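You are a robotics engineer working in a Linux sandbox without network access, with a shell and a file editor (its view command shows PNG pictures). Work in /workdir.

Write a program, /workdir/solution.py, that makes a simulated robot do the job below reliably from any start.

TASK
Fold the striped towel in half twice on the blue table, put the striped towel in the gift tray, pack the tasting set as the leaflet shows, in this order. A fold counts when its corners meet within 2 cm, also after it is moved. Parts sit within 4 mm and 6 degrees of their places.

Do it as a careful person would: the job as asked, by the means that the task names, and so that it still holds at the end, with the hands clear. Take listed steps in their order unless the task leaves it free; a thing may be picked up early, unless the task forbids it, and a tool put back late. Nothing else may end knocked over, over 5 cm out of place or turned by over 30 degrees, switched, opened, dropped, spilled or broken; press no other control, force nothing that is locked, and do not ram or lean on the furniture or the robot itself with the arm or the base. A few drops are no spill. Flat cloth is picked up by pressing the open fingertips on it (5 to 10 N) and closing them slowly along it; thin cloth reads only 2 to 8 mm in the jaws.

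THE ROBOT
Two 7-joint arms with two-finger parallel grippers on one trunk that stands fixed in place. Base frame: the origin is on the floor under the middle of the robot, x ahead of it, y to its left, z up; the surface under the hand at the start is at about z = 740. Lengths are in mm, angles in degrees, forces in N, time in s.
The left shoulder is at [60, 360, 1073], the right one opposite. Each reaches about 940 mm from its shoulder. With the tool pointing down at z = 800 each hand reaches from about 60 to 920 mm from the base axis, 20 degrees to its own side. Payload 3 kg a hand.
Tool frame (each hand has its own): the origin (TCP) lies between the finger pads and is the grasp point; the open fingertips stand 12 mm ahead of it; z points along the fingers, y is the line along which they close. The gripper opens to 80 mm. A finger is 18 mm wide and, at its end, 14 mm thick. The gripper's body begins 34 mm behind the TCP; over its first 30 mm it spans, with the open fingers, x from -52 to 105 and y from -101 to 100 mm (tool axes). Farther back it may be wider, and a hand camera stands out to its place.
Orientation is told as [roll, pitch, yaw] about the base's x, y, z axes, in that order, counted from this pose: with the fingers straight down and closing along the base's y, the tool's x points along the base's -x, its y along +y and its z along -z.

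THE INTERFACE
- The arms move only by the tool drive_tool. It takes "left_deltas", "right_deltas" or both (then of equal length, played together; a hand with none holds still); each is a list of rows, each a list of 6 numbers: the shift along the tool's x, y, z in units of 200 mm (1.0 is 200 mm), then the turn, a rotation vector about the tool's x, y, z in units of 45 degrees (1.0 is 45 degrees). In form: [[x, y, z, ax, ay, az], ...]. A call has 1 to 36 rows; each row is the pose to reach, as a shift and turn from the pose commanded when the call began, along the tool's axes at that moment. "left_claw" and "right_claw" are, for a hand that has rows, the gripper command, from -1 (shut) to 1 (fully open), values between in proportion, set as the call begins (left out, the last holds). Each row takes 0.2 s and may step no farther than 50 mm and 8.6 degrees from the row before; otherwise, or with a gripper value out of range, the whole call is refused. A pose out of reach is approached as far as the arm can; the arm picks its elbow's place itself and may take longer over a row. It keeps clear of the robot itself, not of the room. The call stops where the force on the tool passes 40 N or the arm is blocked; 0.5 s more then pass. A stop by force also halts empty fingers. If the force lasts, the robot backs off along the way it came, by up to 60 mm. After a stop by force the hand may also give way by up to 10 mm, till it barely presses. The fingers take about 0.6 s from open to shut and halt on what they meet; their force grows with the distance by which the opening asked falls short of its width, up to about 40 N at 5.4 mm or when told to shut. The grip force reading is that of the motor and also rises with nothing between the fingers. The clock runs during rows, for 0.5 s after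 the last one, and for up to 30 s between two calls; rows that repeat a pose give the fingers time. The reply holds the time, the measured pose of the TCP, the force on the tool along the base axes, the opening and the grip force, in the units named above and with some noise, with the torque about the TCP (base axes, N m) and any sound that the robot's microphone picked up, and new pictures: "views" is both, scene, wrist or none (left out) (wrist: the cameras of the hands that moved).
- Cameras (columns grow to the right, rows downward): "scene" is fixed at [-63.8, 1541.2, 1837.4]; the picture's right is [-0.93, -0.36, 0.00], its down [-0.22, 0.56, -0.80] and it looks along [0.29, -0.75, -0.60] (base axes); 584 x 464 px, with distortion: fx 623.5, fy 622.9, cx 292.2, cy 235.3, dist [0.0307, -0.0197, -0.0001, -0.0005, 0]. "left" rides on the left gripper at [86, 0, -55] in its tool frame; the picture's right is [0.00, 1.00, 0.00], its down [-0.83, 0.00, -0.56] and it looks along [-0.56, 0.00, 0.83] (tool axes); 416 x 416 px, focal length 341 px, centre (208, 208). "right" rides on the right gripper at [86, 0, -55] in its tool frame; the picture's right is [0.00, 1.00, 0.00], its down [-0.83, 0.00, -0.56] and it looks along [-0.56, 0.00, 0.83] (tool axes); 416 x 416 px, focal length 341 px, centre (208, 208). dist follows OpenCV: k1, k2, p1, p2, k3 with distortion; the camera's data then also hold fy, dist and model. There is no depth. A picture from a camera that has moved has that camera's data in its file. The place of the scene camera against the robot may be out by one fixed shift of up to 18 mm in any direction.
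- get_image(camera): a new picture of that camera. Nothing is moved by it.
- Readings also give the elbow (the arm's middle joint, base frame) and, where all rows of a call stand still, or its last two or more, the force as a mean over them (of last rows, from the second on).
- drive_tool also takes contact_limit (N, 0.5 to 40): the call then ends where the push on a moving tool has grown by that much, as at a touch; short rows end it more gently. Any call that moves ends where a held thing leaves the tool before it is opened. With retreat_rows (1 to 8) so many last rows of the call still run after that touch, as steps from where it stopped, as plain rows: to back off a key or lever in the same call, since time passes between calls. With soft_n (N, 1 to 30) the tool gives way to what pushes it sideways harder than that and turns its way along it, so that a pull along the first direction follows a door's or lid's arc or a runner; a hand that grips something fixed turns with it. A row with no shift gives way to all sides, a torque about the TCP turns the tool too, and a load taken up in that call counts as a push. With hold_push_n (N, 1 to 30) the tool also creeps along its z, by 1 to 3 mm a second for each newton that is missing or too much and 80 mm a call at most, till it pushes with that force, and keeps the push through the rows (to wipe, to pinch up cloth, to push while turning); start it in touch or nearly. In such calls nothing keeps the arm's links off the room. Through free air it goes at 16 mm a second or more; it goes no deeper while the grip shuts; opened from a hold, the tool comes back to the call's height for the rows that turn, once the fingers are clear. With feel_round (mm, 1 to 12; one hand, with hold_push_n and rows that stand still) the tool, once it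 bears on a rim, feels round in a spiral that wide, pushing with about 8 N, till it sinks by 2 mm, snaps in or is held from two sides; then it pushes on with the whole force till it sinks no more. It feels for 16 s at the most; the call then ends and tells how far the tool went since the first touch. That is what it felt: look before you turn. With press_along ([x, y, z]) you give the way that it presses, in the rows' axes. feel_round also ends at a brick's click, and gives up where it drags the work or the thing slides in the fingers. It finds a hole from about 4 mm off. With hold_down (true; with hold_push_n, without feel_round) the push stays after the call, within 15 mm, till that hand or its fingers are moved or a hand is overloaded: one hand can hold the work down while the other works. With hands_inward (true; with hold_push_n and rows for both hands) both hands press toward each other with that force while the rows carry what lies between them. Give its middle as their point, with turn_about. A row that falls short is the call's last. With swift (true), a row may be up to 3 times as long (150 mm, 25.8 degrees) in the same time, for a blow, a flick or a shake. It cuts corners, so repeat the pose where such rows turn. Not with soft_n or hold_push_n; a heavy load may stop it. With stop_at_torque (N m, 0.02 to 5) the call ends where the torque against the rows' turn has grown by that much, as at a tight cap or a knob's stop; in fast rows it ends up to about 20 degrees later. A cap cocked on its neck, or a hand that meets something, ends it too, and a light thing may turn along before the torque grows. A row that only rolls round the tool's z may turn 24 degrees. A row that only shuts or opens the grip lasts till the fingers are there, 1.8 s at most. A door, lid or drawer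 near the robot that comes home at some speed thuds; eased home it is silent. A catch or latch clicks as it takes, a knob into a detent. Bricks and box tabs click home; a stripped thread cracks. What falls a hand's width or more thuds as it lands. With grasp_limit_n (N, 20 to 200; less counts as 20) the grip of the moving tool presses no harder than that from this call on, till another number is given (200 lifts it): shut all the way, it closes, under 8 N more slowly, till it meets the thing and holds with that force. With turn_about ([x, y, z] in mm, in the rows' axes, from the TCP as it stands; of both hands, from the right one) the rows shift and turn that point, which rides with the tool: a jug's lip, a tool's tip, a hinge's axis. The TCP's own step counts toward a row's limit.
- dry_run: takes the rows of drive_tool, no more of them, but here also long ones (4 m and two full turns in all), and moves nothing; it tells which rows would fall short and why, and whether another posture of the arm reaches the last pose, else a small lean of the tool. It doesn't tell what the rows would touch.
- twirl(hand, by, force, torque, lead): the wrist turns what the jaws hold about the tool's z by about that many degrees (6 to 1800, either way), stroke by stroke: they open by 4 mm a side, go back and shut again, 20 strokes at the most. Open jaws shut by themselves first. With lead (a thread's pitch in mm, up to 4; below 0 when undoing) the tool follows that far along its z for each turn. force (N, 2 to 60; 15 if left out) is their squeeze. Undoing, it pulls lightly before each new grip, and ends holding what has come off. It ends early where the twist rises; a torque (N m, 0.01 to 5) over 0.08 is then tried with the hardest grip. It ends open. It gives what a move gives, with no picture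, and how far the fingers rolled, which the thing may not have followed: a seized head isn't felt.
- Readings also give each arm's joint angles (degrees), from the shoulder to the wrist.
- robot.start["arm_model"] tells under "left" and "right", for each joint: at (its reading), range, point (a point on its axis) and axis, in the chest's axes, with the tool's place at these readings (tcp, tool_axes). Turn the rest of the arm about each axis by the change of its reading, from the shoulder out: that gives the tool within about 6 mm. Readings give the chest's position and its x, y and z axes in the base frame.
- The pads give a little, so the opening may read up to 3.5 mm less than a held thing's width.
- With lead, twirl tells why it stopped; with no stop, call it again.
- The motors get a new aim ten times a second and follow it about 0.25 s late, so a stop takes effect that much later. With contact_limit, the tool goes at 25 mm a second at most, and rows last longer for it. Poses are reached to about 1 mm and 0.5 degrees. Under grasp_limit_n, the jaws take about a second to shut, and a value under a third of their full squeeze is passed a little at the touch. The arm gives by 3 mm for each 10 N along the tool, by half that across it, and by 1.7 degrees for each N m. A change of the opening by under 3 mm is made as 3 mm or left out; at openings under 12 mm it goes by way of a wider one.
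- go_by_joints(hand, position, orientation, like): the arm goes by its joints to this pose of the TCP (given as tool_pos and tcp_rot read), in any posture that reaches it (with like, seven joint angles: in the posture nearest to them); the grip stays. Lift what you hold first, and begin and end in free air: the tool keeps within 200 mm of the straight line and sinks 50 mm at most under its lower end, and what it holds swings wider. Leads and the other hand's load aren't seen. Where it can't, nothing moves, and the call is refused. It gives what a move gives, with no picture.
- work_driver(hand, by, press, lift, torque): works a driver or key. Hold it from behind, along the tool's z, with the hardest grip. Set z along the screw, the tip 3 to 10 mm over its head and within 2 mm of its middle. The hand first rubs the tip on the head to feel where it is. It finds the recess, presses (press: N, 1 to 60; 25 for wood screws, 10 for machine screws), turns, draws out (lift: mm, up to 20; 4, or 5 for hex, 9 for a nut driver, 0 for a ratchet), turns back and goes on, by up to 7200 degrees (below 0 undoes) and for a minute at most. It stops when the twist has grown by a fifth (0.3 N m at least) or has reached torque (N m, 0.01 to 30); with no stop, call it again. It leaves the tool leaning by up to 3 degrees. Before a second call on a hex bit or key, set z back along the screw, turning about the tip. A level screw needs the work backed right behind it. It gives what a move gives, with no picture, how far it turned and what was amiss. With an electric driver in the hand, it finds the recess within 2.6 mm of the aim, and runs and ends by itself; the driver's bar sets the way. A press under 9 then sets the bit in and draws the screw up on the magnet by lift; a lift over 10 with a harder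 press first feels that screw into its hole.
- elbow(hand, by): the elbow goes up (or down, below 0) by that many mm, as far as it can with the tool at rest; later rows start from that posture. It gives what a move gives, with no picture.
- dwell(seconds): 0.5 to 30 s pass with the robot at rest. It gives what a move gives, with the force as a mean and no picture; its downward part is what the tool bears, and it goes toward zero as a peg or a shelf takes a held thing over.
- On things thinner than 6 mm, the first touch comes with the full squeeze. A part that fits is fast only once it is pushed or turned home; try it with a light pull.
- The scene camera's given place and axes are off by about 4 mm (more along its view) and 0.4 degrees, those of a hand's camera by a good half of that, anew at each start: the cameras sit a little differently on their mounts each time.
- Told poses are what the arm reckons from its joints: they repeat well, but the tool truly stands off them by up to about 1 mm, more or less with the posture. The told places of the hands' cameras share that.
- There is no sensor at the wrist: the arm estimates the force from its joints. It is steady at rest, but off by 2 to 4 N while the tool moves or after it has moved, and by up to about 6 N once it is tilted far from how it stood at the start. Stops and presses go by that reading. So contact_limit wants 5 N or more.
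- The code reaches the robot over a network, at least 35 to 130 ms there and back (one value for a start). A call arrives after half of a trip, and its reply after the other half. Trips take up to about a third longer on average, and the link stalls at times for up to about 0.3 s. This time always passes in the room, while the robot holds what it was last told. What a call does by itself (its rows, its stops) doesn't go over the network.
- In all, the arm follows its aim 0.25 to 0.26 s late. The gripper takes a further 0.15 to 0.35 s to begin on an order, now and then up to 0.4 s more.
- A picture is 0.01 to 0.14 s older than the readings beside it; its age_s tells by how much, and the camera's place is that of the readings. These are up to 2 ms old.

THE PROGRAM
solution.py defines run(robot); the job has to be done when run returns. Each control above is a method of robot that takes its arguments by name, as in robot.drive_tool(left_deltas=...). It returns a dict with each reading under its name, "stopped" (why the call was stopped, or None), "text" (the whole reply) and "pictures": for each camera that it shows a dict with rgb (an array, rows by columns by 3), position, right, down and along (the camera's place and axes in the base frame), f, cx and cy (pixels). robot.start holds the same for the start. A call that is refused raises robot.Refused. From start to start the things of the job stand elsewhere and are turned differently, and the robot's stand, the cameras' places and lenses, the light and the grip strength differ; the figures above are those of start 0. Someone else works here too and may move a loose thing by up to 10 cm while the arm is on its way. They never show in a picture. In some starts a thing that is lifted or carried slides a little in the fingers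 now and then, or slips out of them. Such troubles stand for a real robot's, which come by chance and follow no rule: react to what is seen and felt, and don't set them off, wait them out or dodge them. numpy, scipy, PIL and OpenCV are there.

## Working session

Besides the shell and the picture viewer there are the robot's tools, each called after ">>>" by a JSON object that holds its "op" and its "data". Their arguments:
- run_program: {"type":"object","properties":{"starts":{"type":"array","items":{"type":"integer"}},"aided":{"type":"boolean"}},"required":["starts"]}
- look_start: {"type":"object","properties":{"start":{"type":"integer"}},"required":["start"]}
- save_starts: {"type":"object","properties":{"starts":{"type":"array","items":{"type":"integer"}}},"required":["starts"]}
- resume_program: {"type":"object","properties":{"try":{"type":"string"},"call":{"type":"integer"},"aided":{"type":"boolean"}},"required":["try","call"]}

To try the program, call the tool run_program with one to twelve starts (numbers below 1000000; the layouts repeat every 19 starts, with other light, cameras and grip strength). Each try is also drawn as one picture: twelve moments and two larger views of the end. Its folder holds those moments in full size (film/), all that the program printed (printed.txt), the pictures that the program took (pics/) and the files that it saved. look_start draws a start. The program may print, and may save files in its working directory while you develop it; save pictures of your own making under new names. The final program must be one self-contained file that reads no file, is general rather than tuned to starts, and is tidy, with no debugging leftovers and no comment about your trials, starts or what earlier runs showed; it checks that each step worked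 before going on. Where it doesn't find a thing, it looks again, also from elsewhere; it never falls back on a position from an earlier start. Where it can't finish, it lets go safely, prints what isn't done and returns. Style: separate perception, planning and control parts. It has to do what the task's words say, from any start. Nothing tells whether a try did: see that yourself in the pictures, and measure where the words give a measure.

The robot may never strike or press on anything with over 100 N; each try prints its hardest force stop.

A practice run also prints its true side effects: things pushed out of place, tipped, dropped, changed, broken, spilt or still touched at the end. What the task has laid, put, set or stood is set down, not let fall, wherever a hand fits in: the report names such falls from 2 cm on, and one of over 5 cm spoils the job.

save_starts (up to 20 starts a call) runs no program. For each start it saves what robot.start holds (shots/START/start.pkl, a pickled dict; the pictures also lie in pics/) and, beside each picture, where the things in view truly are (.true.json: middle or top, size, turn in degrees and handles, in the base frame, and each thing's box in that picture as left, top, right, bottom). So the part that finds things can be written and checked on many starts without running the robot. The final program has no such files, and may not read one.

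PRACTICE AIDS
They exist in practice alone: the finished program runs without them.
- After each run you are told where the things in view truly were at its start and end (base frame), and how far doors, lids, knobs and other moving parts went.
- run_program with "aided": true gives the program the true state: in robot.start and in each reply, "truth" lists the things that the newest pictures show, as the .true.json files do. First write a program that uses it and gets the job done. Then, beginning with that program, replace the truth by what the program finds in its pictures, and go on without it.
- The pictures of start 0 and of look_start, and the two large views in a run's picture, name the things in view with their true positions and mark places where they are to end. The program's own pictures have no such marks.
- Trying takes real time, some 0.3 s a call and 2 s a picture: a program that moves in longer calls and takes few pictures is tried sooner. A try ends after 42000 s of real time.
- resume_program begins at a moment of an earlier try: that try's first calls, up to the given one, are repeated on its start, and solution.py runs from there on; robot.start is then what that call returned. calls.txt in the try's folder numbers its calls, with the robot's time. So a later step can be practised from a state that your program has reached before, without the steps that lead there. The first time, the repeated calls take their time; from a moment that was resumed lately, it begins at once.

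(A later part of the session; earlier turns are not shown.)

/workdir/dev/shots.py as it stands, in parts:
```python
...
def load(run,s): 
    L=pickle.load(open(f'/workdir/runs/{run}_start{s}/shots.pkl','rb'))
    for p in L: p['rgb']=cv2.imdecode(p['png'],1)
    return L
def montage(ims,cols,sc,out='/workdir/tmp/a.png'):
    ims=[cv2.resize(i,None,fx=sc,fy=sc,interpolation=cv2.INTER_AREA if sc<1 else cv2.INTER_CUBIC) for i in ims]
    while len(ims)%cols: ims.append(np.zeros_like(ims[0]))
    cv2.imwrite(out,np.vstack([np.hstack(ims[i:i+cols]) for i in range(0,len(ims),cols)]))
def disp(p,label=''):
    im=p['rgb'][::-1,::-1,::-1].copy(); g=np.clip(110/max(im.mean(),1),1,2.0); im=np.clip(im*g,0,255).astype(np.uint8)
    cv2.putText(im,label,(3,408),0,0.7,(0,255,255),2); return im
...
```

```bash
cd /workdir && cut -c1-330 runs/023_start13/log.txt
```

```text
  4.4 #2   find_cloth [[402.8, 67.0], [429.1, -321.7], [728.3, -302.2], [701.8, 88.4]] sides [299.8 390.5] TRUE [[406, 70, 741], [435, -323, 742], [731, -303, 741], [703, 91, 741]] pairs 394 395 all 495 
 12.0 #6   find_tray Tray(middle=array([ 795. , -591.8]), row=248.6802337341822) 
 12.0 #6   find_parts cup lid [573 332] 0.85; infuser [728 318] 0.80; red caddy [755 176] 0.76; green lid [480 208] 0.73; cup [798 -35] 0.71; red lid [514 123] 0.70; green caddy [594 200] 0.70 (5.2s)
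 12.0 #6   survey (Table(edge=390.1377442239595, right=-735.0, left=459.0), [array([-1. , -0.7,  1. ]), array([ 3.3, -0.6, -3.5])], [3, 3]) (7.2s)
 12.0 #6 > pick red caddy (left yaw 5 pitch 0 cost 0)
 22.5 #8   confirm red caddy [754.2 177.7   0. ] tilt 0.0 sc 0.93 moved 1.4 TRUE tea caddy d[-0.2, 0.3, 0.0] tilt 0 
 24.6 #10   confirm red caddy [753.4 178.2   0. ] tilt 0.0 sc 0.85 moved 0.9 TRUE tea caddy d[0.6, -0.2, 0.0] tilt 0 
 27.7 #12   feel False z 49.5 off [-0.2, -0.4, -0.5] F [0.1, -0.9, -0.8] j35 [16, -17] 
 29.2 #13 > set_down left [762.0, 204.0, 740.0]
 31.2 #15   measure_held red caddy [762.1 203.6  13.9] tilt 0.4 sc 0.95 moved [-0.0, 0.2, 0.2] TRUE tea caddy d[-0.0, 0.2, 0.1] tilt 0 
 33.0 #16   feel True z 49.7 off [0.2, 0.7, 4.8] F [1.3, -1.5, 0.1] j35 [15, -16] 
 35.2 #18 > pick cup (left yaw -8 pitch -24 cost 10)
 38.9 #20   confirm cup [799.9 -33.9   0. ] tilt 0.0 sc 0.78 moved 1.7 TRUE tasting cup d[0.1, -0.1, 0.0] tilt 0 
 40.9 #22   confirm cup [800.  -33.8   0. ] tilt 0.0 sc 0.70 moved 0.2 TRUE tasting cup d[-0.0, -0.2, 0.0] tilt 0 
 43.7 #24   feel False z 44.2 off [0.9, 0.2, -0.5] F [0.2, 0.2, -1.9] j35 [8, -27] 
 45.0 #25 > set_down left [474.0, 384.0, 740.0]
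 50.3 #27   measure_held cup [472.9 382.4  15.3] tilt 0.2 sc 0.57 moved [1.1, -0.8, -1.0] TRUE tasting cup d[1.2, 1.6, -1.3] tilt 0 
 52.1 #28   feel True z 44.4 off [-0.1, -0.8, 5.7] F [1.6, -0.2, -0.6] j35 [-60, -51] 
 54.2 #30 > pick red lid (left yaw -8 pitch 0 cost 0)
 63.3 #32   straighten ('left', [-1, -37, -4, 152, -3, 65, 2]) 
 67.4 #34   confirm red lid [512.7 123.2   0. ] tilt 0.0 sc 0.96 moved 0.8 TRUE caddy lid d[0.3, -0.2, 0.0] tilt 0 
 69.5 #36   confirm red lid [512.4 123.3   0. ] tilt 0.0 sc 0.96 moved 0.4 TRUE caddy lid d[0.6, -0.3, 0.0] tilt 0 
 72.1 #38   feel False z 15.4 off [0.1, 0.0, 0.4] F [-0.2, 0.3, -0.9] j35 [7, -11] 
 73.7 #39 > set_down left [654.0, 402.0, 740.0]
 77.6 #41   measure_held red lid [654.2 401.9  13.8] tilt 0.1 sc 0.90 moved [-0.6, -0.1, -0.2] TRUE caddy lid d[-0.2, 0.1, 0.2] tilt 0 
 79.3 #42   feel True z 15.2 off [0.3, 0.2, 4.8] F [0.4, -0.9, -0.8] j35 [0, 0] 
 81.4 #44 > fold_once
 85.5 #46   find_cloth [[407.0, 66.0], [430.1, -321.2], [728.3, -302.0], [705.6, 89.0]] sides [299.2 389.7] TRUE [[406, 70, 741], [435, -323, 742], [731, -303, 741], [703, 91, 741]] pairs 394 395 all 495 
102.0 #51   pinch ('right', 2.5, [12, 26, 11, 140, -98, 10, 114]) 
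106.6 #54   pinch ('left', 2.2, [35, 67, 2, 62, -19, 39, 54]) 
126.1 #61   find_cloth [[425.8, 61.7], [424.0, -137.3], [721.2, -138.1], [725.1, 62.0]] sides [298.3 199.6] TRUE [[425, 62, 743], [428, 59, 741], [725, 57, 742], [724, 62, 742]] pairs 5 5 all 300 
126.1 #61 > fold_again
140.0 #68   find_cloth [[390.0, 60.8], [390.0, -136.9], [668.7, -136.9], [671.5, 63.8]] sides [280.1 199.2] TRUE [[373, 63, 736], [376, 60, 734], [672, 59, 742], [671, 64, 742]] pairs 5 5 all 299 
171.1 #83   find_cloth [[524.8, 67.3], [525.1, -132.2], [676.1, -137.0], [675.4, 69.1]] sides [150.9 202.8] TRUE [[677, 64, 751], [666, 69, 753], [678, 59, 741], [678, 64, 743]] pairs 12 5 all 20 
171.1 #83 > lay_in_tray
176.6 #85   straighten ('left', [-1, -38, -5, 152, -3, 65, 3]) 
185.0 #89   pinch ('right', 5.0, [12, 34, 11, 125, -17, 21, -13]) 
201.8 #94   straighten ('right', [-7, -38, 0, 152, 0, 65, 0]) 
205.8 #96   find_tray Tray(middle=array([ 795.2, -593.1]), row=248.68154942782644) 
205.8 #96   share_in_tray 1.00 TRUE [[572, -441, 749], [567, -453, 753], [575, -441, 746], [574, -441, 748]] pairs 14 2 all 16 
205.8 #96 > pick green caddy (left yaw 3 pitch 0 cost 0)
211.7 #98   confirm green caddy [592.6 200.8   0. ] tilt 0.0 sc 0.79 moved 1.2 TRUE tea caddy d[-0.6, 0.2, 0.0] tilt 0 
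213.5 #100   confirm green caddy [592.6 200.9   0. ] tilt 0.0 sc 0.74 moved 0.1 TRUE tea caddy d[-0.6, 0.1, 0.0] tilt 0 
216.2 #102   feel False z 50.8 off [0.4, -1.0, 0.8] F [-0.3, -0.3, -0.5] j35 [5, -5] 
217.8 #103 > set_down left [600.0, 114.0, 740.0]
220.3 #105   measure_held green caddy [600.  114.8  12.6] tilt 0.6 sc 0.82 moved [0.4, -0.0, 0.6] TRUE tea caddy d[0.3, 0.3, 0.4] tilt 1 
221.9 #106   feel True z 50.6 off [-0.1, 0.0, 4.2] F [0.5, -0.6, -0.2] j35 [6, -7] 
224.0 #108 > pick green caddy (right yaw 61 pitch -12 cost 5)
233.4 #111   confirm green caddy [598.8 114.2   0. ] tilt 0.0 sc 0.88 moved 0.9 TRUE tea caddy d[1.2, -0.2, 0.0] tilt 0 
235.4 #113   confirm green caddy [598.7 113.9   0. ] tilt 0.0 sc 0.85 moved 0.3 TRUE tea caddy d[1.3, 0.1, 0.0] tilt 0 
238.2 #115   feel False z 51.5 off [0.1, 0.3, -0.4] F [1.5, 0.3, 0.7] j35 [13, -11] 
239.6 #116 > insert (right yaw 7 pitch -12 cost 68)
246.1 #118   measure_held green caddy [ 853.1 -527.2   93.9] tilt 0.6 sc 0.95 moved [-0.4, 0.1, -0.3] TRUE tea caddy d[0.8, -1.1, 0.1] tilt 1 
246.1 #118   measure_seat [ 820.  -530.9] sup 1.00 
250.8 #121   feel True z 56.3 off [0.2, -0.6, 4.3] F [1.0, -0.4, -0.7] j35 [4, 1] 
255.4 #125   confirm green caddy [ 821.  -531.7    5. ] tilt 0.0 sc 0.90 moved 1.3 TRUE tea caddy d[-0.0, -0.3, 0.0] tilt 0 
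255.4 #125 > pick red caddy (left yaw 8 pitch 0 cost 0)
260.8 #127   confirm red caddy [763.  203.7   0. ] tilt 0.0 sc 0.93 moved 0.9 TRUE tea caddy d[-1.0, 0.3, 0.0] tilt 0 
262.6 #129   confirm red caddy [762.1 204.    0. ] tilt 0.0 sc 0.78 moved 1.0 TRUE tea caddy d[-0.1, -0.0, 0.0] tilt 0 
265.3 #131   feel False z 50.4 off [-0.1, -0.0, 0.4] F [0.9, -0.2, -0.6] j35 [2, -2] 
266.7 #132 > set_down left [600.0, 114.0, 740.0]
269.6 #134   measure_held red caddy [600.3 114.   12.6] tilt 0.5 sc 1.00 moved [-0.4, 0.1, 0.1] TRUE tea caddy d[-0.1, -0.1, 0.4] tilt 0 
271.2 #135   feel True z 50.3 off [-0.1, -0.6, 4.7] F [1.4, -0.4, -0.7] j35 [5, -6] 
273.3 #137 > pick red caddy (right yaw 61 pitch 0 cost 0)
283.4 #140   confirm red caddy [599. 114.   0.] tilt 0.0 sc 0.97 moved 0.9 TRUE tea caddy d[1.0, 0.0, 0.0] tilt 0 
285.2 #142   confirm red caddy [599.2 114.3   0. ] tilt 0.0 sc 0.89 moved 0.5 TRUE tea caddy d[0.8, -0.3, 0.0] tilt 0 
288.0 #144   feel False z 50.2 off [0.9, -0.1, 0.2] F [1.9, 1.0, -0.2] j35 [15, -17] 
289.3 #145 > insert (right yaw -122 pitch 0 cost 3)
299.7 #148   measure_held red caddy [ 752.6 -684.    82.7] tilt 0.2 sc 1.00 moved [-0.2, 0.6, -0.1] TRUE tea caddy d[-0.5, -0.0, 0.3] tilt 0 
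299.7 #148   measure_seat [ 774.  -653.3] sup 1.00 
304.6 #151   feel True z 54.4 off [-0.6, -0.9, 3.8] F [1.5, 0.9, 0.6] j35 [-21, 22] 
308.8 #155   confirm red caddy [ 773.3 -653.6    5. ] tilt 0.0 sc 0.90 moved 0.8 TRUE tea caddy d[-0.3, -0.4, 0.0] tilt 0 
308.8 #155 > pick cup (left yaw 23 pitch 0 cost 0)
312.2 #157   confirm cup [475.1 384.6   0. ] tilt 0.0 sc 1.00 moved 1.8 TRUE tasting cup d[-0.1, 0.4, 0.0] tilt 0 
314.0 #159   confirm cup [474.9 384.5   0. ] tilt 0.0 sc 0.94 moved 0.3 TRUE tasting cup d[0.1, 0.5, 0.0] tilt 0 
316.6 #161   feel False z 41.4 off [0.9, 0.3, 0.4] F [-0.8, 0.3, -0.5] j35 [0, 0] 
318.5 #162 > set_down left [546.0, 114.0, 740.0]
322.0 #164   measure_held cup [544.5 114.2  13.8] tilt 0.1 sc 0.96 moved [-0.0, -0.0, -0.2] TRUE tasting cup d[-0.4, -0.2, 0.2] tilt 0 
323.7 #165   feel True z 40.9 off [-0.3, -0.3, 4.8] F [0.0, -1.4, -1.7] j35 [6, -9] 
325.6 #167 > pick cup (right yaw 64 pitch -12 cost 5)
339.9 #171   confirm cup [544.9 113.3   0. ] tilt 0.0 sc 0.91 moved 1.0 TRUE tasting cup d[1.1, 0.7, 0.0] tilt 0 
341.6 #173   confirm cup [545.  113.9   0. ] tilt 0.0 sc 0.87 moved 0.6 TRUE tasting cup d[1.0, 0.1, 0.0] tilt 0 
344.2 #175   feel False z 42.6 off [0.0, -0.2, -0.3] F [2.5, 0.3, 0.7] j35 [16, -17] 
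345.6 #176 > insert (right yaw 23 pitch -12 cost 44)
352.6 #178   measure_held cup [ 827.3 -579.2   89.6] tilt 0.4 sc 0.61 moved [1.1, 0.2, -1.3] TRUE tasting cup d[0.8, -0.9, -0.6] tilt 1 
352.6 #178   measure_seat [ 796.1 -592.5] sup 0.96 
357.4 #181   feel True z 47.8 off [-0.1, -0.0, 5.1] F [1.1, 1.0, -0.6] j35 [14, -6] 
361.3 #185   confirm cup [ 796.8 -592.5    5. ] tilt 0.0 sc 1.00 moved 0.7 TRUE tasting cup d[0.2, -0.5, 0.0] tilt 0 
361.3 #185 > pick green lid (left yaw 0 pitch 0 cost 0)
365.4 #187   confirm green lid [478.7 208.    0. ] tilt 0.0 sc 0.95 moved 1.3 TRUE caddy lid d[0.3, -0.0, 0.0] tilt 0 
367.1 #189   confirm green lid [478.6 208.    0. ] tilt 0.0 sc 0.94 moved 0.1 TRUE caddy lid d[0.4, 0.0, 0.0] tilt 0 
369.5 #191   feel False z 15.0 off [0.3, 0.0, 0.0] F [0.8, 0.2, -0.8] j35 [4, -10] 
371.2 #192 > set_down left [474.0, 114.0, 740.0]
373.6 #194   measure_held green lid [474.1 114.2  13.7] tilt 0.5 sc 0.92 moved [0.2, 0.2, 0.2] TRUE caddy lid d[-0.1, -0.1, 0.3] tilt 0 
375.3 #195   feel True z 14.9 off [0.1, -0.2, 4.7] F [0.7, -1.0, -1.1] j35 [6, -12] 
377.6 #197 > pick green lid (right yaw 69 pitch -12 cost 5)
387.6 #200   confirm green lid [473.4 112.9   0. ] tilt 0.0 sc 0.90 moved 1.3 TRUE caddy lid d[0.6, 1.1, 0.0] tilt 0 
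389.4 #202   confirm green lid [473.4 113.1   0. ] tilt 0.0 sc 0.99 moved 0.2 TRUE caddy lid d[0.6, 0.9, 0.0] tilt 0 
391.7 #204   feel False z 17.5 off [-0.7, 0.4, 0.6] F [1.3, 1.0, -1.3] j35 [17, -24] 
393.3 #205 > insert (right yaw -3 pitch -12 cost 69)
399.9 #207   measure_held green lid [ 856.9 -532.1  138.3] tilt 0.0 sc 0.60 moved [-0.3, 0.2, 0.0] TRUE caddy lid d[0.1, -0.9, -0.3] tilt 0 
399.9 #207   measure_seat [ 820.7 -531.6] sup 0.81 
404.8 #210   feel True z 72.5 off [0.3, 0.2, 5.1] F [1.4, 0.1, -0.3] j35 [7, -5] 
409.5 #214   feel True z 87.1 off [0.3, -0.2, 6.1] F [2.1, -0.6, 0.6] j35 [7, -5] 
413.8 #216   !  ['heard: snap'] [([826.8, -532.2, 825.5], [-18, 55, 7, 73, -5, 38, -8])] ['stay', 'press_home', 'pack', 'keep_at']
417.3 #219   confirm green lid [ 822.5 -531.7   54. ] tilt 0.0 sc 0.85 moved 1.8 TRUE caddy lid d[0.5, -0.3, 0.0] tilt 0 
417.3 #219 > pick red lid (left yaw 24 pitch 0 cost 0)
421.4 #221   confirm red lid [654.  401.7   0. ] tilt 0.0 sc 0.94 moved 0.6 TRUE caddy lid d[0.0, 0.3, 0.0] tilt 0 
423.3 #223   confirm red lid [653.9 401.7   0. ] tilt 0.0 sc 0.82 moved 0.1 TRUE caddy lid d[0.1, 0.3, 0.0] tilt 0 
425.7 #225   feel False z 14.7 off [-0.4, -0.4, -0.3] F [-0.5, 0.5, -1.1] j35 [-1, 2] 
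427.1 #226 > set_down left [600.0, 114.0, 740.0]
430.6 #228   measure_held red lid [601.1 114.1  14.2] tilt 0.1 sc 1.00 moved [-0.1, -0.0, 0.3] TRUE caddy lid d[-0.1, -0.1, 0.8] tilt 0 
432.3 #229   feel True z 14.4 off [0.8, -0.3, 4.4] F [-0.2, -0.2, -0.8] j35 [4, -6] 
434.2 #231 > pick red lid (right yaw 61 pitch 0 cost 0)
444.7 #234   confirm red lid [600.  113.7   0. ] tilt 0.0 sc 0.95 moved 0.7 TRUE caddy lid d[1.0, 0.3, 0.0] tilt 0 
446.5 #236   confirm red lid [600.  113.9   0. ] tilt 0.0 sc 0.99 moved 0.2 TRUE caddy lid d[1.0, 0.1, 0.0] tilt 0 
448.9 #238   feel False z 14.7 off [0.1, -0.1, -0.3] F [1.1, 0.2, 0.9] j35 [20, -24] 
450.2 #239 > insert (right yaw -122 pitch 0 cost 3)
460.4 #242   measure_held red lid [ 752.5 -685.8  131.8] tilt 0.4 sc 1.00 moved [-1.0, 1.1, 0.2] TRUE caddy lid d[-0.5, -0.2, 0.2] tilt 0 
460.4 #242   measure_seat [ 773.7 -653.8] sup 0.88 
465.0 #245   feel True z 69.6 off [-0.1, 0.1, 4.7] F [2.0, 0.0, 0.5] j35 [-16, 17] 
470.1 #249   feel True z 85.4 off [0.4, 0.2, 4.4] F [1.4, 0.3, 1.8] j35 [-16, 17] 
474.4 #251   !  ['heard: snap'] [([776.7, -654.3, 823.6], [-12, 61, -16, 60, 17, 59, 92])] ['stay', 'press_home', 'pack', 'keep_at']
477.4 #254   confirm red lid [ 774.1 -653.1   54. ] tilt 0.0 sc 0.89 moved 0.8 TRUE caddy lid d[-1.1, -0.9, 0.0] tilt 0 
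477.4 #254 > pick infuser (left yaw 16 pitch 0 cost 0)
482.0 #256   confirm infuser [726.2 318.6   0. ] tilt 0.0 sc 0.99 moved 1.8 TRUE cup infuser d[-0.2, 0.4, 0.0] tilt 0 
483.8 #258   confirm infuser [726.  318.7   0. ] tilt 0.0 sc 0.99 moved 0.2 TRUE cup infuser d[-0.0, 0.3, 0.0] tilt 0 
485.9 #260   feel False z 43.0 off [0.2, 0.6, 0.0] F [-0.6, 0.9, -1.5] j35 [-2, 1] 
487.3 #261 > set_down left [600.0, 114.0, 740.0]
490.4 #263   measure_held infuser [601.7 113.2  14.1] tilt 0.4 sc 0.99 moved [-0.1, -0.2, 0.5] TRUE cup infuser d[-0.7, -0.3, -0.1] tilt 0 
492.2 #264   feel True z 42.7 off [0.5, -0.2, 4.5] F [0.9, -0.9, -0.2] j35 [3, -4] 
494.5 #266 > pick infuser (right yaw 61 pitch -12 cost 5)
509.1 #270   confirm infuser [599.8 113.8   0. ] tilt 0.0 sc 0.94 moved 0.9 TRUE cup infuser d[1.2, 0.2, 0.0] tilt 0 
510.8 #272   confirm infuser [600.1 114.4   0. ] tilt 0.0 sc 0.83 moved 0.6 TRUE cup infuser d[0.9, -0.4, 0.0] tilt 0 
513.0 #274   feel False z 44.2 off [-0.7, 0.5, -0.7] F [1.2, 0.2, 0.2] j35 [19, -21] 
514.6 #275 > insert (right yaw 22 pitch -12 cost 44)
521.3 #277   measure_held infuser [ 832.  -578.7  124.8] tilt 0.4 sc 0.80 moved [0.1, 0.2, -0.1] TRUE cup infuser d[-0.1, -1.3, 0.2] tilt 0 
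521.3 #277   measure_seat [ 797.4 -592.3] sup 0.99 
527.3 #280   feel False z 65.5 off [0.8, 0.1, 4.3] F [0.9, -0.1, 3.8] j35 [19, -10] 
532.5 #284   confirm infuser [ 797.7 -592.6   21. ] tilt 0.0 sc 0.96 moved 0.4 TRUE cup infuser d[0.3, -0.4, 0.0] tilt 0 
532.5 #284 > pick cup lid (left yaw 17 pitch 0 cost 0)
537.2 #286   confirm cup lid [571.2 331.3   0. ] tilt 0.0 sc 1.00 moved 1.9 TRUE cup lid d[0.8, 0.7, -0.5] tilt 0 
539.0 #288   confirm cup lid [571.  331.4   0. ] tilt 0.0 sc 0.85 moved 0.2 TRUE cup lid d[1.0, 0.6, -0.5] tilt 0 
541.1 #290   feel False z 24.5 off [-0.2, -0.4, 0.5] F [-0.2, 0.0, -1.1] j35 [-1, 2] 
542.9 #291 > set_down left [564.0, 114.0, 740.0]
546.0 #293   measure_held cup lid [564.9 113.5  13.9] tilt 2.2 sc 0.84 moved [-1.6, -0.1, 0.0] TRUE cup lid d[-0.4, 0.4, -0.4] tilt 0 
547.6 #294   feel True z 24.3 off [0.1, 0.8, 4.8] F [-0.6, -1.2, 0.1] j35 [4, -4] 
549.5 #296 > pick cup lid (right yaw 63 pitch -12 cost 5)
560.5 #299   confirm cup lid [563.1 114.3   0. ] tilt 0.0 sc 0.78 moved 1.3 TRUE cup lid d[0.9, 0.7, -0.5] tilt 0 
562.5 #301   confirm cup lid [562.9 115.1   0. ] tilt 0.0 sc 0.78 moved 0.8 TRUE cup lid d[1.1, -0.1, -0.5] tilt 0 
564.6 #303   feel False z 25.4 off [-0.2, 0.0, -0.5] F [1.4, 1.4, -0.5] j35 [21, -27] 
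566.2 #304 > insert (right yaw 13 pitch -12 cost 25)
572.4 #306   measure_held cup lid [ 833.8 -584.7  130. ] tilt 2.1 sc 0.81 moved [-2.6, -0.4, 2.8] TRUE cup lid d[-2.2, -1.3, 2.5] tilt 0 
572.4 #306   measure_seat [ 797.7 -592.2] sup 0.99 
576.3 #309   feel False z 79.2 off [0.8, -0.3, 1.7] F [1.8, 0.2, 3.3] j35 [15, -8] 
581.2 #313   confirm cup lid [ 796.7 -591.4   54. ] tilt 0.0 sc 0.89 moved 1.3 TRUE cup lid d[0.3, -0.6, 0.5] tilt 0 
581.2 #313 > free_hands
587.1 #315 END
```

View /workdir/runs/023_start13/film.png

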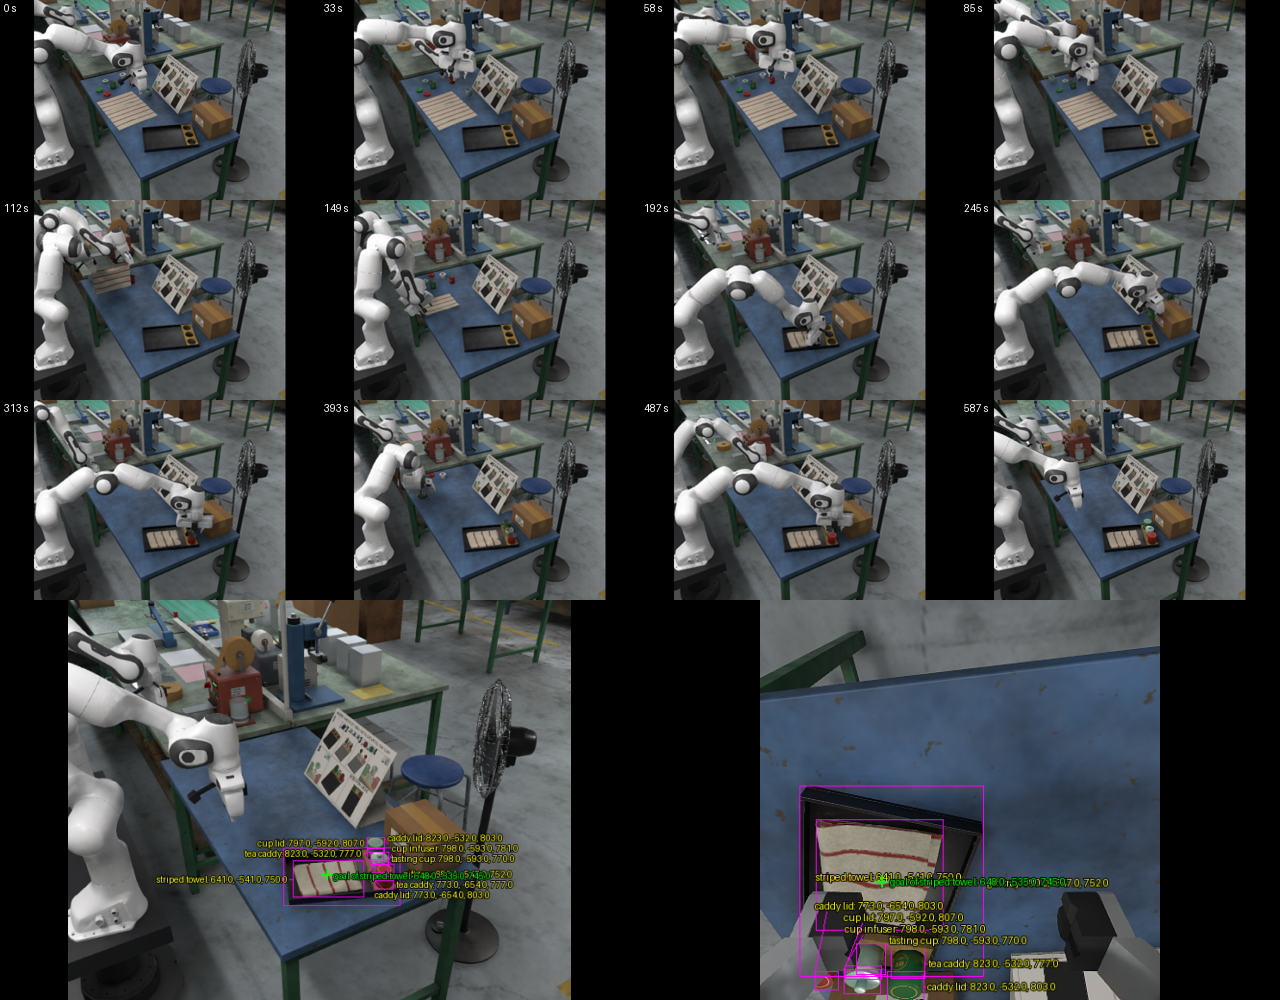

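```bash
cd /workdir && for s in 0 4 6; do echo == $s; cut -c1-300 runs/023_start$s/log.txt | grep -v "confirm.*sc 0.[789]\|feel False"; done
```

```text
== 0
  2.5 #2   find_cloth [[310.6, 205.0], [309.5, -189.7], [609.6, -189.8], [609.7, 207.5]] sides [299.5 395.9] TRUE [[311, 206, 741], [313, -188, 742], [610, -187, 741], [608, 208, 741]] pairs 394 395 all 494 
 10.1 #6   find_tray Tray(middle=array([ 382.3, -358.3]), row=102.41877744443524) 
 10.1 #6   find_parts cup lid [485 500] 0.85; infuser [612 256] 0.81; cup [650 465] 0.74; green lid [406 364] 0.73; green caddy [565 346] 0.71; red caddy [402 288] 0.70; red lid [310 262] 0.67 (5.8s)
 10.1 #6   survey (Table(edge=240.78569604858595, right=-591.0, left=612.0), [array([2.6, 2.3, 0.8]), array([ 1.5, -1.1, -1. ])], [3, 3]) (7.7s)
 10.1 #6 > fold_once
 20.9 #8   find_cloth [[310.7, 203.9], [310.2, -187.0], [610.1, -187.0], [609.5, 207.1]] sides [299.4 392.5] TRUE [[311, 206, 741], [313, -188, 742], [610, -187, 741], [608, 208, 741]] pairs 394 395 all 494 
 33.7 #13   pinch ('right', 2.3, [38, 26, 11, 142, -25, 12, 73]) 
 38.6 #16   pinch ('left', 2.3, [25, 45, 7, 102, -9, 32, 38]) 
 56.1 #23   find_cloth [[275.0, 85.5], [276.4, -116.1], [572.1, -117.4], [573.7, 87.8]] sides [297.3 203.4] TRUE [[275, 85, 743], [277, 82, 741], [574, 81, 741], [573, 85, 743]] pairs 4 5 all 299 
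 56.1 #23 > fold_again
 70.2 #30   find_cloth [[243.0, 85.1], [243.0, -116.5], [522.3, -116.5], [521.9, 88.3]] sides [279.1 203.2] TRUE [[224, 85, 737], [226, 82, 735], [523, 82, 741], [522, 86, 743]] pairs 4 5 all 299 
104.2 #45   find_cloth [[382.3, 97.3], [366.9, -107.2], [518.0, -116.7], [529.0, 90.1]] sides [149.1 206.1] TRUE [[530, 86, 747], [519, 89, 750], [533, 82, 742], [532, 86, 743]] pairs 12 4 all 18 
104.2 #45 > lay_in_tray
109.0 #47   straighten ('left', [-1, -38, -4, 152, -3, 65, 3]) 
117.0 #51   pinch ('right', 4.6, [25, 23, 8, 147, -23, 9, 4]) 
132.3 #56   straighten ('right', [-7, -37, 0, 152, 0, 65, 0]) 
135.7 #58   find_tray Tray(middle=array([ 383.6, -357.5]), row=102.5999487287757) 
135.7 #58   share_in_tray 1.00 TRUE [[434, -272, 750], [436, -287, 753], [432, -269, 746], [432, -270, 748]] pairs 15 2 all 20 
135.7 #58 > pick green caddy (left yaw 18 pitch 0 cost 0)
147.4 #65 > set_down left [564.0, 114.0, 740.0]
150.7 #67   measure_held green caddy [563.6 113.   15. ] tilt 0.6 sc 1.00 moved [-0.7, -0.0, 0.0] TRUE tea caddy d[0.5, -0.4, 0.0] tilt 1 
152.4 #68   feel True z 49.2 off [0.5, 0.3, 4.7] F [-1.0, 1.1, 1.7] j35 [7, -8] 
154.6 #70 > pick green caddy (right yaw 63 pitch 0 cost 0)
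169.8 #78 > insert (right yaw 100 pitch 0 cost 2)
174.9 #80   measure_held green caddy [ 389.2 -384.8   82.4] tilt 0.3 sc 0.90 moved [-0.3, 0.6, -0.1] TRUE tea caddy d[0.8, -0.1, -0.4] tilt 0 
174.9 #80   measure_seat [ 396.6 -420.1] sup 1.00 
179.7 #83   feel True z 54.8 off [0.1, -0.4, 4.2] F [-0.6, 0.1, 1.5] j35 [8, -12] 
183.8 #87 PRINT Trying again: the green caddy is not where it should be.
183.8 #87 > free_hands
195.9 #93   straighten ('right', [-10, -38, 3, 152, 2, 65, -1]) 
200.9 #95   find_parts  (1.2s)
209.2 #99   find_parts cup lid [484 498] 0.85; infuser [612 256] 0.80; green lid [405 362] 0.75; red lid [308 260] 0.74; cup [650 465] 0.73; red caddy [402 288] 0.73 (1.5s)
219.7 #103   find_parts infuser [612 256] 0.82; cup lid [488 496] 0.80; green lid [406 362] 0.79; cup [652 465] 0.72 (1.4s)
232.4 #107   find_parts infuser [612 257] 0.47 
244.0 #111   find_parts  (1.3s)
244.0 #111 PRINT Stopped: the green caddy was not found. Not done: pack the tasting set.
244.0 #111 > free_hands
251.5 #113 END
== 4
  2.6 #2   find_cloth False 
  5.6 #4   find_cloth [[340.1, 118.3], [361.0, -269.6], [658.0, -255.0], [647.3, 137.6]] sides [302.6 390.6] TRUE [[346, 121, 741], [368, -273, 742], [664, -257, 741], [643, 135, 744]] pairs 395 393 all 494 
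 13.4 #8   find_tray Tray(middle=array([ 469.5, -408. ]), row=67.65666844517654) 
 13.4 #8   find_parts cup lid [566 436] 0.81; infuser [657 290] 0.77; red caddy [742 322] 0.75; cup [842 194] 0.70; green lid [508 283] 0.69; red lid [523 174] 0.67; green caddy [650 158] 0.64 (6.1s)
 13.4 #8   survey (Table(edge=336.7886894486358, right=-687.0, left=510.0), [array([ 0.4, -0.9, -0.1]), array([-0.6,  0.1, -0.6])], [4, 4]) (9.0s)
 13.4 #8 > pick green caddy (left yaw 1 pitch 0 cost 0)
 31.9 #15 > set_down left [690.0, 420.0, 740.0]
 35.5 #17   measure_held green caddy [691.7 420.3  14.4] tilt 0.3 sc 0.75 moved [-0.1, 0.3, 0.3] TRUE tea caddy d[0.4, -1.2, 0.6] tilt 0 
 37.4 #18   feel True z 49.9 off [1.4, 0.8, 4.7] F [2.5, 0.1, -0.1] j35 [-12, 13] 
 39.6 #20 > pick red lid (left yaw -2 pitch 0 cost 0)
 43.5 #22 PRINT Trying again: the red lid is not where it should be.
 43.5 #22 > free_hands
 54.8 #28   find_parts cup lid [565 436] 0.84; cup [840 195] 0.73; green lid [502 285] 0.63; red caddy [742 322] 0.54 (1.7s)
 66.0 #32   find_parts cup lid [567 438] 0.81; red caddy [742 322] 0.64; green lid [505 286] 0.63; green caddy [692 422] 0.60; cup [825 200] 0.53 (1.7s)
 76.6 #36   find_parts cup lid [568 436] 0.86; cup [840 193] 0.71; green caddy [692 420] 0.63; red caddy [743 322] 0.62 (1.7s)
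 89.7 #40   find_parts  (1.2s)
100.2 #44   find_parts  (1.1s)
100.2 #44 PRINT Stopped: the red lid was not found. Not done: make room for folding, fold the towel, fold it again, put the towel in the tray, pack the tasting set.
100.2 #44 > free_hands
108.0 #46 END
== 6
  2.6 #2   find_cloth [[410.5, 121.4], [392.8, -269.4], [693.2, -282.3], [705.7, 111.9]] sides [298.  392.8] TRUE [[409, 124, 741], [396, -270, 742], [692, -281, 741], [706, 114, 741]] pairs 394 395 all 494 
 10.2 #6   find_tray Tray(middle=array([ 601. , -603.8]), row=174.97429393091855) 
 10.2 #6   find_parts cup lid [782 264] 0.81; infuser [558 388] 0.80; red caddy [733 167] 0.76; green caddy [690 317] 0.73; green lid [515 282] 0.73; red lid [526 194] 0.72; cup [618 224] 0.70 (4.9s)
 10.2 #6   survey (Table(edge=341.7394635809987, right=-690.0, left=510.0), [array([-0.4, -0.6,  0.3]), array([ 1.6,  0.3, -0.8])], [3, 3]) (6.9s)
 10.2 #6 > pick red caddy (left yaw 4 pitch 0 cost 0)
 27.7 #13 > set_down left [780.0, 384.0, 740.0]
 31.0 #15   measure_held red caddy [779.2 384.5  13.5] tilt 0.3 sc 1.00 moved [0.4, 0.1, 0.5] TRUE tea caddy d[-0.3, 0.7, 0.5] tilt 0 
 33.0 #16   feel True z 50.4 off [0.4, -0.4, 4.5] F [0.0, -2.4, 1.1] j35 [-9, 10] 
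 34.9 #18 > fold_once
 39.3 #20   find_cloth [[409.9, 119.6], [393.3, -268.0], [692.8, -280.9], [708.8, 110.7]] sides [299.4 389.9] TRUE [[409, 124, 741], [396, -270, 742], [692, -281, 741], [706, 114, 741]] pairs 394 395 all 494 
 45.0 #22   !  ['right hand out of reach, approached as far as the arm can: row 5 (row 5: the arm would meet the other arm; short by 33.0 mm and 3.0 degrees)'] [([458.7, -157.2, 981.9], [11, -8, 15, 140, 4, 51, 14])] ['move', 'go', 'fold_once']
 45.0 #22 PRINT Stopped: a pose is out of reach. Not done: fold the towel, fold it again, put the towel in the tray, pack the tasting set.
 45.0 #22 > free_hands
 54.4 #26 END
```

```bash
cd /workdir && for s in 1 3; do echo == $s; cut -c1-260 runs/023_start$s/log.txt | grep -v "confirm.*sc 0.[789]\|feel False\|measure_held.*sc 0.[89]"; done; cat dev/lib.py dev/shots.py
```

```text
== 1
  2.9 #2   find_cloth [[309.2, 50.0], [309.9, -336.1], [609.8, -335.0], [609.0, 52.9]] sides [299.9 387. ] TRUE [[311, 56, 741], [313, -338, 742], [610, -337, 741], [608, 58, 741]] pairs 394 395 all 494 
 10.8 #6   find_tray Tray(middle=array([ 409.6, -498.1]), row=95.9662248784264) 
 10.8 #6   find_parts cup lid [478 304] 0.78; infuser [333 114] 0.74; red caddy [678 165] 0.68; red lid [415 133] 0.66; green caddy [595 135] 0.65; cup [504 142] 0.62; green lid [410 212] 0.62 (5.5s)
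 10.8 #6   survey (Table(edge=240.21311685738937, right=-735.0, left=456.0), [array([ 0.4,  0.6, -1.6]), array([ 1.5,  2.3, -4.8])], [3, 3]) (7.4s)
 10.8 #6 > pick green caddy (left yaw -3 pitch 0 cost 0)
 28.5 #13 > set_down left [582.0, 222.0, 740.0]
 32.7 #16   feel True z 49.9 off [-0.1, -0.2, 4.9] F [-0.9, -0.5, 1.1] j35 [-2, 3] 
 35.0 #18 > pick red caddy (left yaw 2 pitch 0 cost 0)
 45.0 #25 > set_down left [708.0, 240.0, 740.0]
 51.5 #28   feel True z 49.9 off [0.7, 0.0, 4.7] F [-0.1, 0.2, 2.1] j35 [-3, 3] 
 53.4 #30 > pick cup (left yaw -6 pitch 0 cost 0)
 63.3 #37 > set_down left [600.0, 330.0, 740.0]
 66.7 #39   measure_held cup [599.8 329.7  12.5] tilt 1.0 sc 0.77 moved [-0.3, 0.4, 0.5] TRUE tasting cup d[-0.1, -1.0, 0.5] tilt 1 
 68.4 #40   feel True z 41.3 off [0.6, -0.5, 4.7] F [1.0, -0.8, 1.8] j35 [-5, 5] 
 70.5 #42 > pick red lid (left yaw -33 pitch 0 cost 0)
 80.2 #49 > set_down left [708.0, 366.0, 740.0]
 87.1 #52   feel True z 14.5 off [0.0, 0.1, 5.1] F [0.5, -1.0, 1.5] j35 [-10, 12] 
 89.2 #54 > pick infuser (left yaw -22 pitch 0 cost 0)
 94.1 #56   confirm infuser [335.2 119.5   0. ] tilt 0.0 sc 1.00 moved 6.4 TRUE cup infuser d[0.8, 0.5, 0.0] tilt 0 
 96.0 #58 PRINT Trying again: the infuser is not where it should be.
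 96.0 #58 > free_hands
104.8 #64   find_parts infuser [415 130] 0.82; cup lid [480 303] 0.77; cup [598 324] 0.77; green lid [408 212] 0.77; green caddy [582 216] 0.72; red caddy [696 230] 0.58 (1.6s)
104.8 #64 > pick infuser (left yaw -13 pitch 0 cost 0)
116.7 #71 > set_down left [420.0, 402.0, 740.0]
121.8 #74   feel True z 43.4 off [0.0, 0.7, 4.7] F [-1.2, -0.9, 1.1] j35 [-6, 12] 
124.5 #76 > fold_once
128.7 #78   find_cloth [[308.3, 51.2], [311.5, -334.9], [611.2, -335.2], [606.6, 53.3]] sides [299.  387.4] TRUE [[311, 56, 741], [313, -338, 742], [610, -337, 741], [608, 58, 741]] pairs 394 395 all 494 
142.4 #83   pinch ('right', 2.4, [32, 18, 0, 161, -33, 0, 65]) 
146.9 #86   pinch ('left', 2.4, [41, 58, 2, 74, -2, 45, 44]) 
167.2 #93   find_cloth [[272.8, 60.1], [274.9, -135.4], [572.3, -138.5], [571.9, 59.2]] sides [298.3 196.7] TRUE [[276, 63, 743], [278, 60, 741], [575, 57, 741], [574, 60, 743]] pairs 4 4 all 299 
167.2 #93 > fold_again
180.4 #100   find_cloth [[240.0, 59.1], [240.0, -136.4], [522.0, -138.0], [520.2, 59.7]] sides [281.1 196.6] TRUE [[224, 62, 738], [227, 60, 736], [524, 58, 741], [523, 61, 743]] pairs 4 4 all 300 
212.3 #115   find_cloth [[380.2, 66.8], [369.1, -130.9], [517.7, -137.3], [528.4, 64.0]] sides [148.4 199.8] TRUE [[527, 62, 745], [517, 65, 749], [533, 58, 742], [532, 62, 743]] pairs 11 4 all 19 
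212.3 #115 > lay_in_tray
217.6 #117   straighten ('left', [-1, -37, -4, 152, -3, 65, 2]) 
226.1 #121   pinch ('right', 4.3, [42, 22, -3, 150, 11, 6, -24]) 
243.7 #127   find_tray Tray(middle=array([ 410.1, -497.9]), row=95.9171899692614) 
243.7 #127   share_in_tray 1.00 TRUE [[467, -429, 749], [467, -443, 752], [467, -422, 746], [467, -423, 748]] pairs 14 2 all 22 
243.7 #127 > pick green caddy (left yaw 5 pitch 0 cost 0)
254.2 #134 > set_down left [582.0, 114.0, 740.0]
256.8 #136   measure_held green caddy [581.4 113.8  14.4] tilt 0.3 sc 0.79 moved [-0.3, -0.3, -0.2] TRUE tea caddy d[0.6, 0.0, -0.4] tilt 0 
258.5 #137   feel True z 50.0 off [-0.6, -0.2, 5.0] F [0.3, 1.0, 0.7] j35 [7, -8] 
260.9 #139 > pick green caddy (right yaw 62 pitch 0 cost 0)
264.6 #141   straighten ('right', [-7, -38, 0, 152, 0, 65, 0]) 
279.5 #149 > insert (right yaw 100 pitch 0 cost 2)
285.1 #151   measure_seat [ 417.1 -562.9] sup 1.00 
290.0 #154   feel True z 54.4 off [-0.1, -0.1, 3.5] F [-1.2, 2.5, 2.4] j35 [9, -8] 
294.1 #158 PRINT Trying again: the green caddy is not where it should be.
294.1 #158 > free_hands
308.3 #164   find_parts  
316.5 #168   find_parts cup lid [482 306] 0.87; infuser [424 402] 0.79; cup [603 330] 0.79; green lid [412 215] 0.74; red lid [710 364] 0.51 
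327.4 #172   find_parts cup lid [480 305] 0.82; red caddy [710 236] 0.73; red lid [708 362] 0.71; cup [600 326] 0.69; infuser [423 400] 0.55 (1.1s)
340.0 #176   find_parts green lid [407 212] 0.68 
348.7 #180   straighten ('right', [-10, -38, 4, 152, 2, 65, -1]) 
352.3 #182   find_parts  
352.3 #182 PRINT Stopped: the green caddy was not found. Not done: pack the tasting set.
352.3 #182 > free_hands
359.3 #184 END
== 3
  2.7 #2   find_cloth [[360.7, 103.5], [359.6, -284.1], [660.1, -283.7], [661.5, 105.3]] sides [300.6 388.3] TRUE [[361, 106, 741], [363, -288, 742], [660, -287, 741], [658, 108, 741]] pairs 394 395 all 494 
 10.7 #6   find_tray Tray(middle=array([ 683.8, -551.2]), row=252.99954515400646) 
 10.7 #6   find_parts infuser [384 295] 0.79; cup lid [708 382] 0.77; red caddy [608 366] 0.74; green caddy [685 220] 0.71; green lid [508 288] 0.70; red lid [468 152] 0.70; cup [555 182] 0.70 (6.0s)
 10.7 #6   survey (Table(edge=291.0075654920894, right=-687.0, left=510.0), [array([-1.1, -1.6, -1.4]), array([-3.3, -3.7,  3.3])], [3, 3]) (7.9s)
 10.7 #6 > pick cup (left yaw 0 pitch 0 cost 0)
 29.0 #13 > set_down left [582.0, 204.0, 740.0]
 31.1 #15   measure_held cup [582.4 203.6  12.4] tilt 0.8 sc 0.77 moved [-0.8, -0.0, 1.8] TRUE tasting cup d[-1.7, 0.4, 1.6] tilt 0 
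 33.1 #16   feel True z 40.9 off [1.0, -0.4, 3.3] F [1.7, -1.5, 0.3] j35 [-1, 1] 
 35.2 #18 > pick red lid (left yaw -7 pitch 0 cost 0)
 45.0 #25 > set_down left [438.0, 204.0, 740.0]
 47.1 #27   measure_held red lid [437.5 203.6  13.6] tilt 0.3 sc 1.00 moved [0.1, 0.0, 0.1] TRUE caddy lid d[0.5, 0.5, 0.4] tilt 0 
 49.0 #28   feel True z 15.4 off [0.3, 0.3, 5.0] F [0.4, -0.8, 3.5] j35 [0, -1] 
 51.3 #30 > fold_once
 55.9 #32   find_cloth [[362.2, 101.7], [360.1, -284.6], [660.4, -283.8], [660.6, 104.5]] sides [299.3 387.3] TRUE [[361, 106, 741], [363, -288, 742], [660, -287, 741], [658, 108, 741]] pairs 394 395 all 494 
 68.7 #37   pinch ('right', 2.6, [27, 23, 8, 149, -24, 8, 59]) 
 77.1 #40   pinch ('left', 2.9, [34, 60, 3, 72, -4, 47, 39]) 
 96.7 #47   find_cloth [[324.5, 59.1], [324.7, -137.8], [622.7, -136.2], [622.9, 62.1]] sides [298.2 197.6] TRUE [[323, 60, 743], [325, 58, 741], [622, 60, 741], [622, 63, 743]] pairs 3 4 all 299 
 96.7 #47 > fold_again
109.6 #54   find_cloth [[294.0, 58.9], [294.0, -137.6], [572.2, -136.9], [572.2, 61.9]] sides [278.2 197.6] TRUE [[273, 61, 736], [275, 58, 734], [571, 60, 741], [571, 63, 743]] pairs 4 4 all 298 
141.1 #69   find_cloth [[427.1, 64.7], [429.0, -134.9], [578.1, -138.8], [576.9, 64.3]] sides [149.5 201.3] TRUE [[579, 63, 745], [574, 62, 750], [578, 59, 741], [578, 62, 743]] pairs 7 4 all 10 
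141.1 #69 > lay_in_tray
145.7 #71   straighten ('left', [-1, -37, -4, 152, -3, 65, 2]) 
154.2 #75   pinch ('right', 6.4, [14, 26, 12, 141, -24, 13, -3]) 
172.3 #81   straighten ('right', [-7, -37, 0, 152, 0, 65, 0]) 
175.6 #83   find_tray Tray(middle=array([ 683. , -551.8]), row=252.99551413710304) 
175.6 #83   share_in_tray 1.00 TRUE [[451, -417, 750], [450, -426, 754], [453, -418, 746], [453, -417, 748]] pairs 10 2 all 12 
175.6 #83 > pick green caddy (left yaw 7 pitch 0 cost 0)
187.0 #90 > set_down left [618.0, 96.0, 740.0]
190.3 #92   measure_held green caddy [619.6  96.1  11. ] tilt 4.7 sc 0.74 moved [-1.1, 0.1, 3.5] TRUE tea caddy d[7.0, 0.5, -9.9] tilt 2 
191.7 #93   feel True z 64.7 off [-2.0, -0.1, 16.1] F [0.1, 0.2, 1.9] j35 [7, -6] 
193.9 #95 > pick green caddy (right yaw 59 pitch 0 cost 0)
210.0 #103 > insert (right yaw 9 pitch 0 cost 15)
215.6 #105   measure_held green caddy [ 738.3 -484.    83.9] tilt 0.6 sc 1.00 moved [0.1, 0.1, -0.2] TRUE tea caddy d[-0.5, -0.3, 0.1] tilt 0 
215.6 #105   measure_seat [ 703.  -489.8] sup 1.00 
220.4 #108   feel True z 54.6 off [0.6, 0.3, 3.8] F [0.4, -1.3, 0.2] j35 [0, 0] 
225.1 #112 > pick red caddy (left yaw 21 pitch 0 cost 0)
236.0 #119 > set_down left [510.0, 114.0, 740.0]
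241.3 #122   feel True z 50.1 off [0.1, -0.5, 4.8] F [-0.8, -1.9, 1.7] j35 [7, -9] 
243.4 #124 > pick red caddy (right yaw 66 pitch 0 cost 0)
259.4 #132 > insert (right yaw 77 pitch 0 cost 2)
265.5 #134   measure_seat [ 664.5 -615.8] sup 1.00 
270.7 #137   feel True z 54.7 off [0.4, -1.2, 3.9] F [-0.5, -0.1, 0.3] j35 [11, -12] 
275.8 #141 PRINT Trying again: the red caddy is not where it should be.
275.8 #141 > free_hands
288.6 #147   find_parts  
297.4 #151   find_parts infuser [384 296] 0.79; red lid [440 202] 0.75; green lid [508 288] 0.74; cup [584 204] 0.73; cup lid [708 382] 0.66 
307.1 #155   find_parts cup lid [708 382] 0.85; green lid [508 288] 0.80; cup [583 203] 0.74 
319.3 #159   find_parts red lid [438 200] 0.75; cup [583 203] 0.75 
329.1 #163   find_parts infuser [ 520 -702] 0.53 
329.1 #163 PRINT Stopped: the red caddy was not found. Not done: pack the tasting set.
329.1 #163 > free_hands
336.3 #165 END
import sys,glob,re,os; sys.path.insert(0,'/workdir/dev')
from util import truth,layout,get,start
from shots import load,montage,disp
from col import T,allruns
for f in sorted(glob.glob('/workdir/src/[a-z]_*.py')): exec(compile(open(f).read(),f,'exec'))
np.set_printoptions(precision=2,suppress=True,linewidth=200)
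import pickle
try: MOUNTS=pickle.load(open('/workdir/tmp/mounts.pkl','rb'))
except Exception: MOUNTS={}
def views(run,s,raw=False):
    L=load(run,s); bal={}; out=[]
    for p in L:
        if p['cam'] not in HANDS: continue
        if p['cam'] not in bal: bal[p['cam']]=table_balance(View(p,p['tcp'],p['gap']))
        v=View(p,p['tcp'],p['gap'],np.zeros(3) if raw else MOUNTS.get((s,p['cam']),np.zeros(3)),bal[p['cam']]); v.tag=p['tag']; v.cam=p['cam']; v.truth=T(p) if p['truth'] else None; out.append(v)
    return out
def runsof(r): return sorted(int(re.search(r'start(\d+)',f).group(1)) for f in glob.glob(f'/workdir/runs/{r}_start*/shots.pkl'))
def named(t):
    o={}
    for n,k in(('tasting cup','cup'),('cup infuser','infuser'),('cup lid','cup lid')):
        for q in get(t,n): o[k]=q
    for n,k in(('tea caddy','caddy'),('caddy lid','lid')):
        q=get(t,n)
        if len(q)==2: o['green '+k],o['red '+k]=q
    return o
def show(v,marks=(),label='',k=1):
    im=np.clip(v.image[...,::-1]*330,0,255).astype(np.uint8); im=cv2.resize(im,None,fx=k,fy=k)
    for pts,col in marks:
        for u in (np.reshape(pts,(-1,2))+.5)*k:
            if np.all(np.abs(u)<5000): cv2.circle(im,(int(u[0]),int(u[1])),1,col,-1)
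    im=im[::-1,::-1].copy(); cv2.putText(im,label,(3,410*k),0,.6*k,(0,255,255),2); return im
import pickle,glob,cv2,numpy as np,sys
def load(run,s): 
    L=pickle.load(open(f'/workdir/runs/{run}_start{s}/shots.pkl','rb'))
    for p in L: p['rgb']=cv2.imdecode(p['png'],1)
    return L
def montage(ims,cols,sc,out='/workdir/tmp/a.png'):
    ims=[cv2.resize(i,None,fx=sc,fy=sc,interpolation=cv2.INTER_AREA if sc<1 else cv2.INTER_CUBIC) for i in ims]
    while len(ims)%cols: ims.append(np.zeros_like(ims[0]))
    cv2.imwrite(out,np.vstack([np.hstack(ims[i:i+cols]) for i in range(0,len(ims),cols)]))
def disp(p,label=''):
    im=p['rgb'][::-1,::-1,::-1].copy(); g=np.clip(110/max(im.mean(),1),1,2.0); im=np.clip(im*g,0,255).astype(np.uint8)
    cv2.putText(im,label,(3,408),0,0.7,(0,255,255),2); return im
if __name__=='__main__':
    run,starts,tags,cams,cols,sc=sys.argv[1:7]; ims=[]
    for s in starts.split(','):
        for p in load(run,s):
            if p['tag'] in tags.split(',') and p['cam'][0] in cams: ims.append(disp(p,f"{s} {p['tag']} {p['cam'][0]}"))
    montage(ims,int(cols),float(sc)); print(len(ims))
```

```bash
cd /workdir && cat > tmp/v1.py <<'E'
exec(open('/workdir/dev/lib.py').read())
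ims=[]
for s,calls in ((0,[80,87]),(1,[158]),(3,[92,141]),(4,[2,17,22,28])):
    for p in load('023',s):
        if p['call'] in calls and (p['cam']=='left' or s!=4): ims.append(disp(p,f"{s} #{p['call']} {p['cam'][0]}"))
montage(ims,3,1.0)
E
python3 tmp/v1.py
```

```text
(no output)
```

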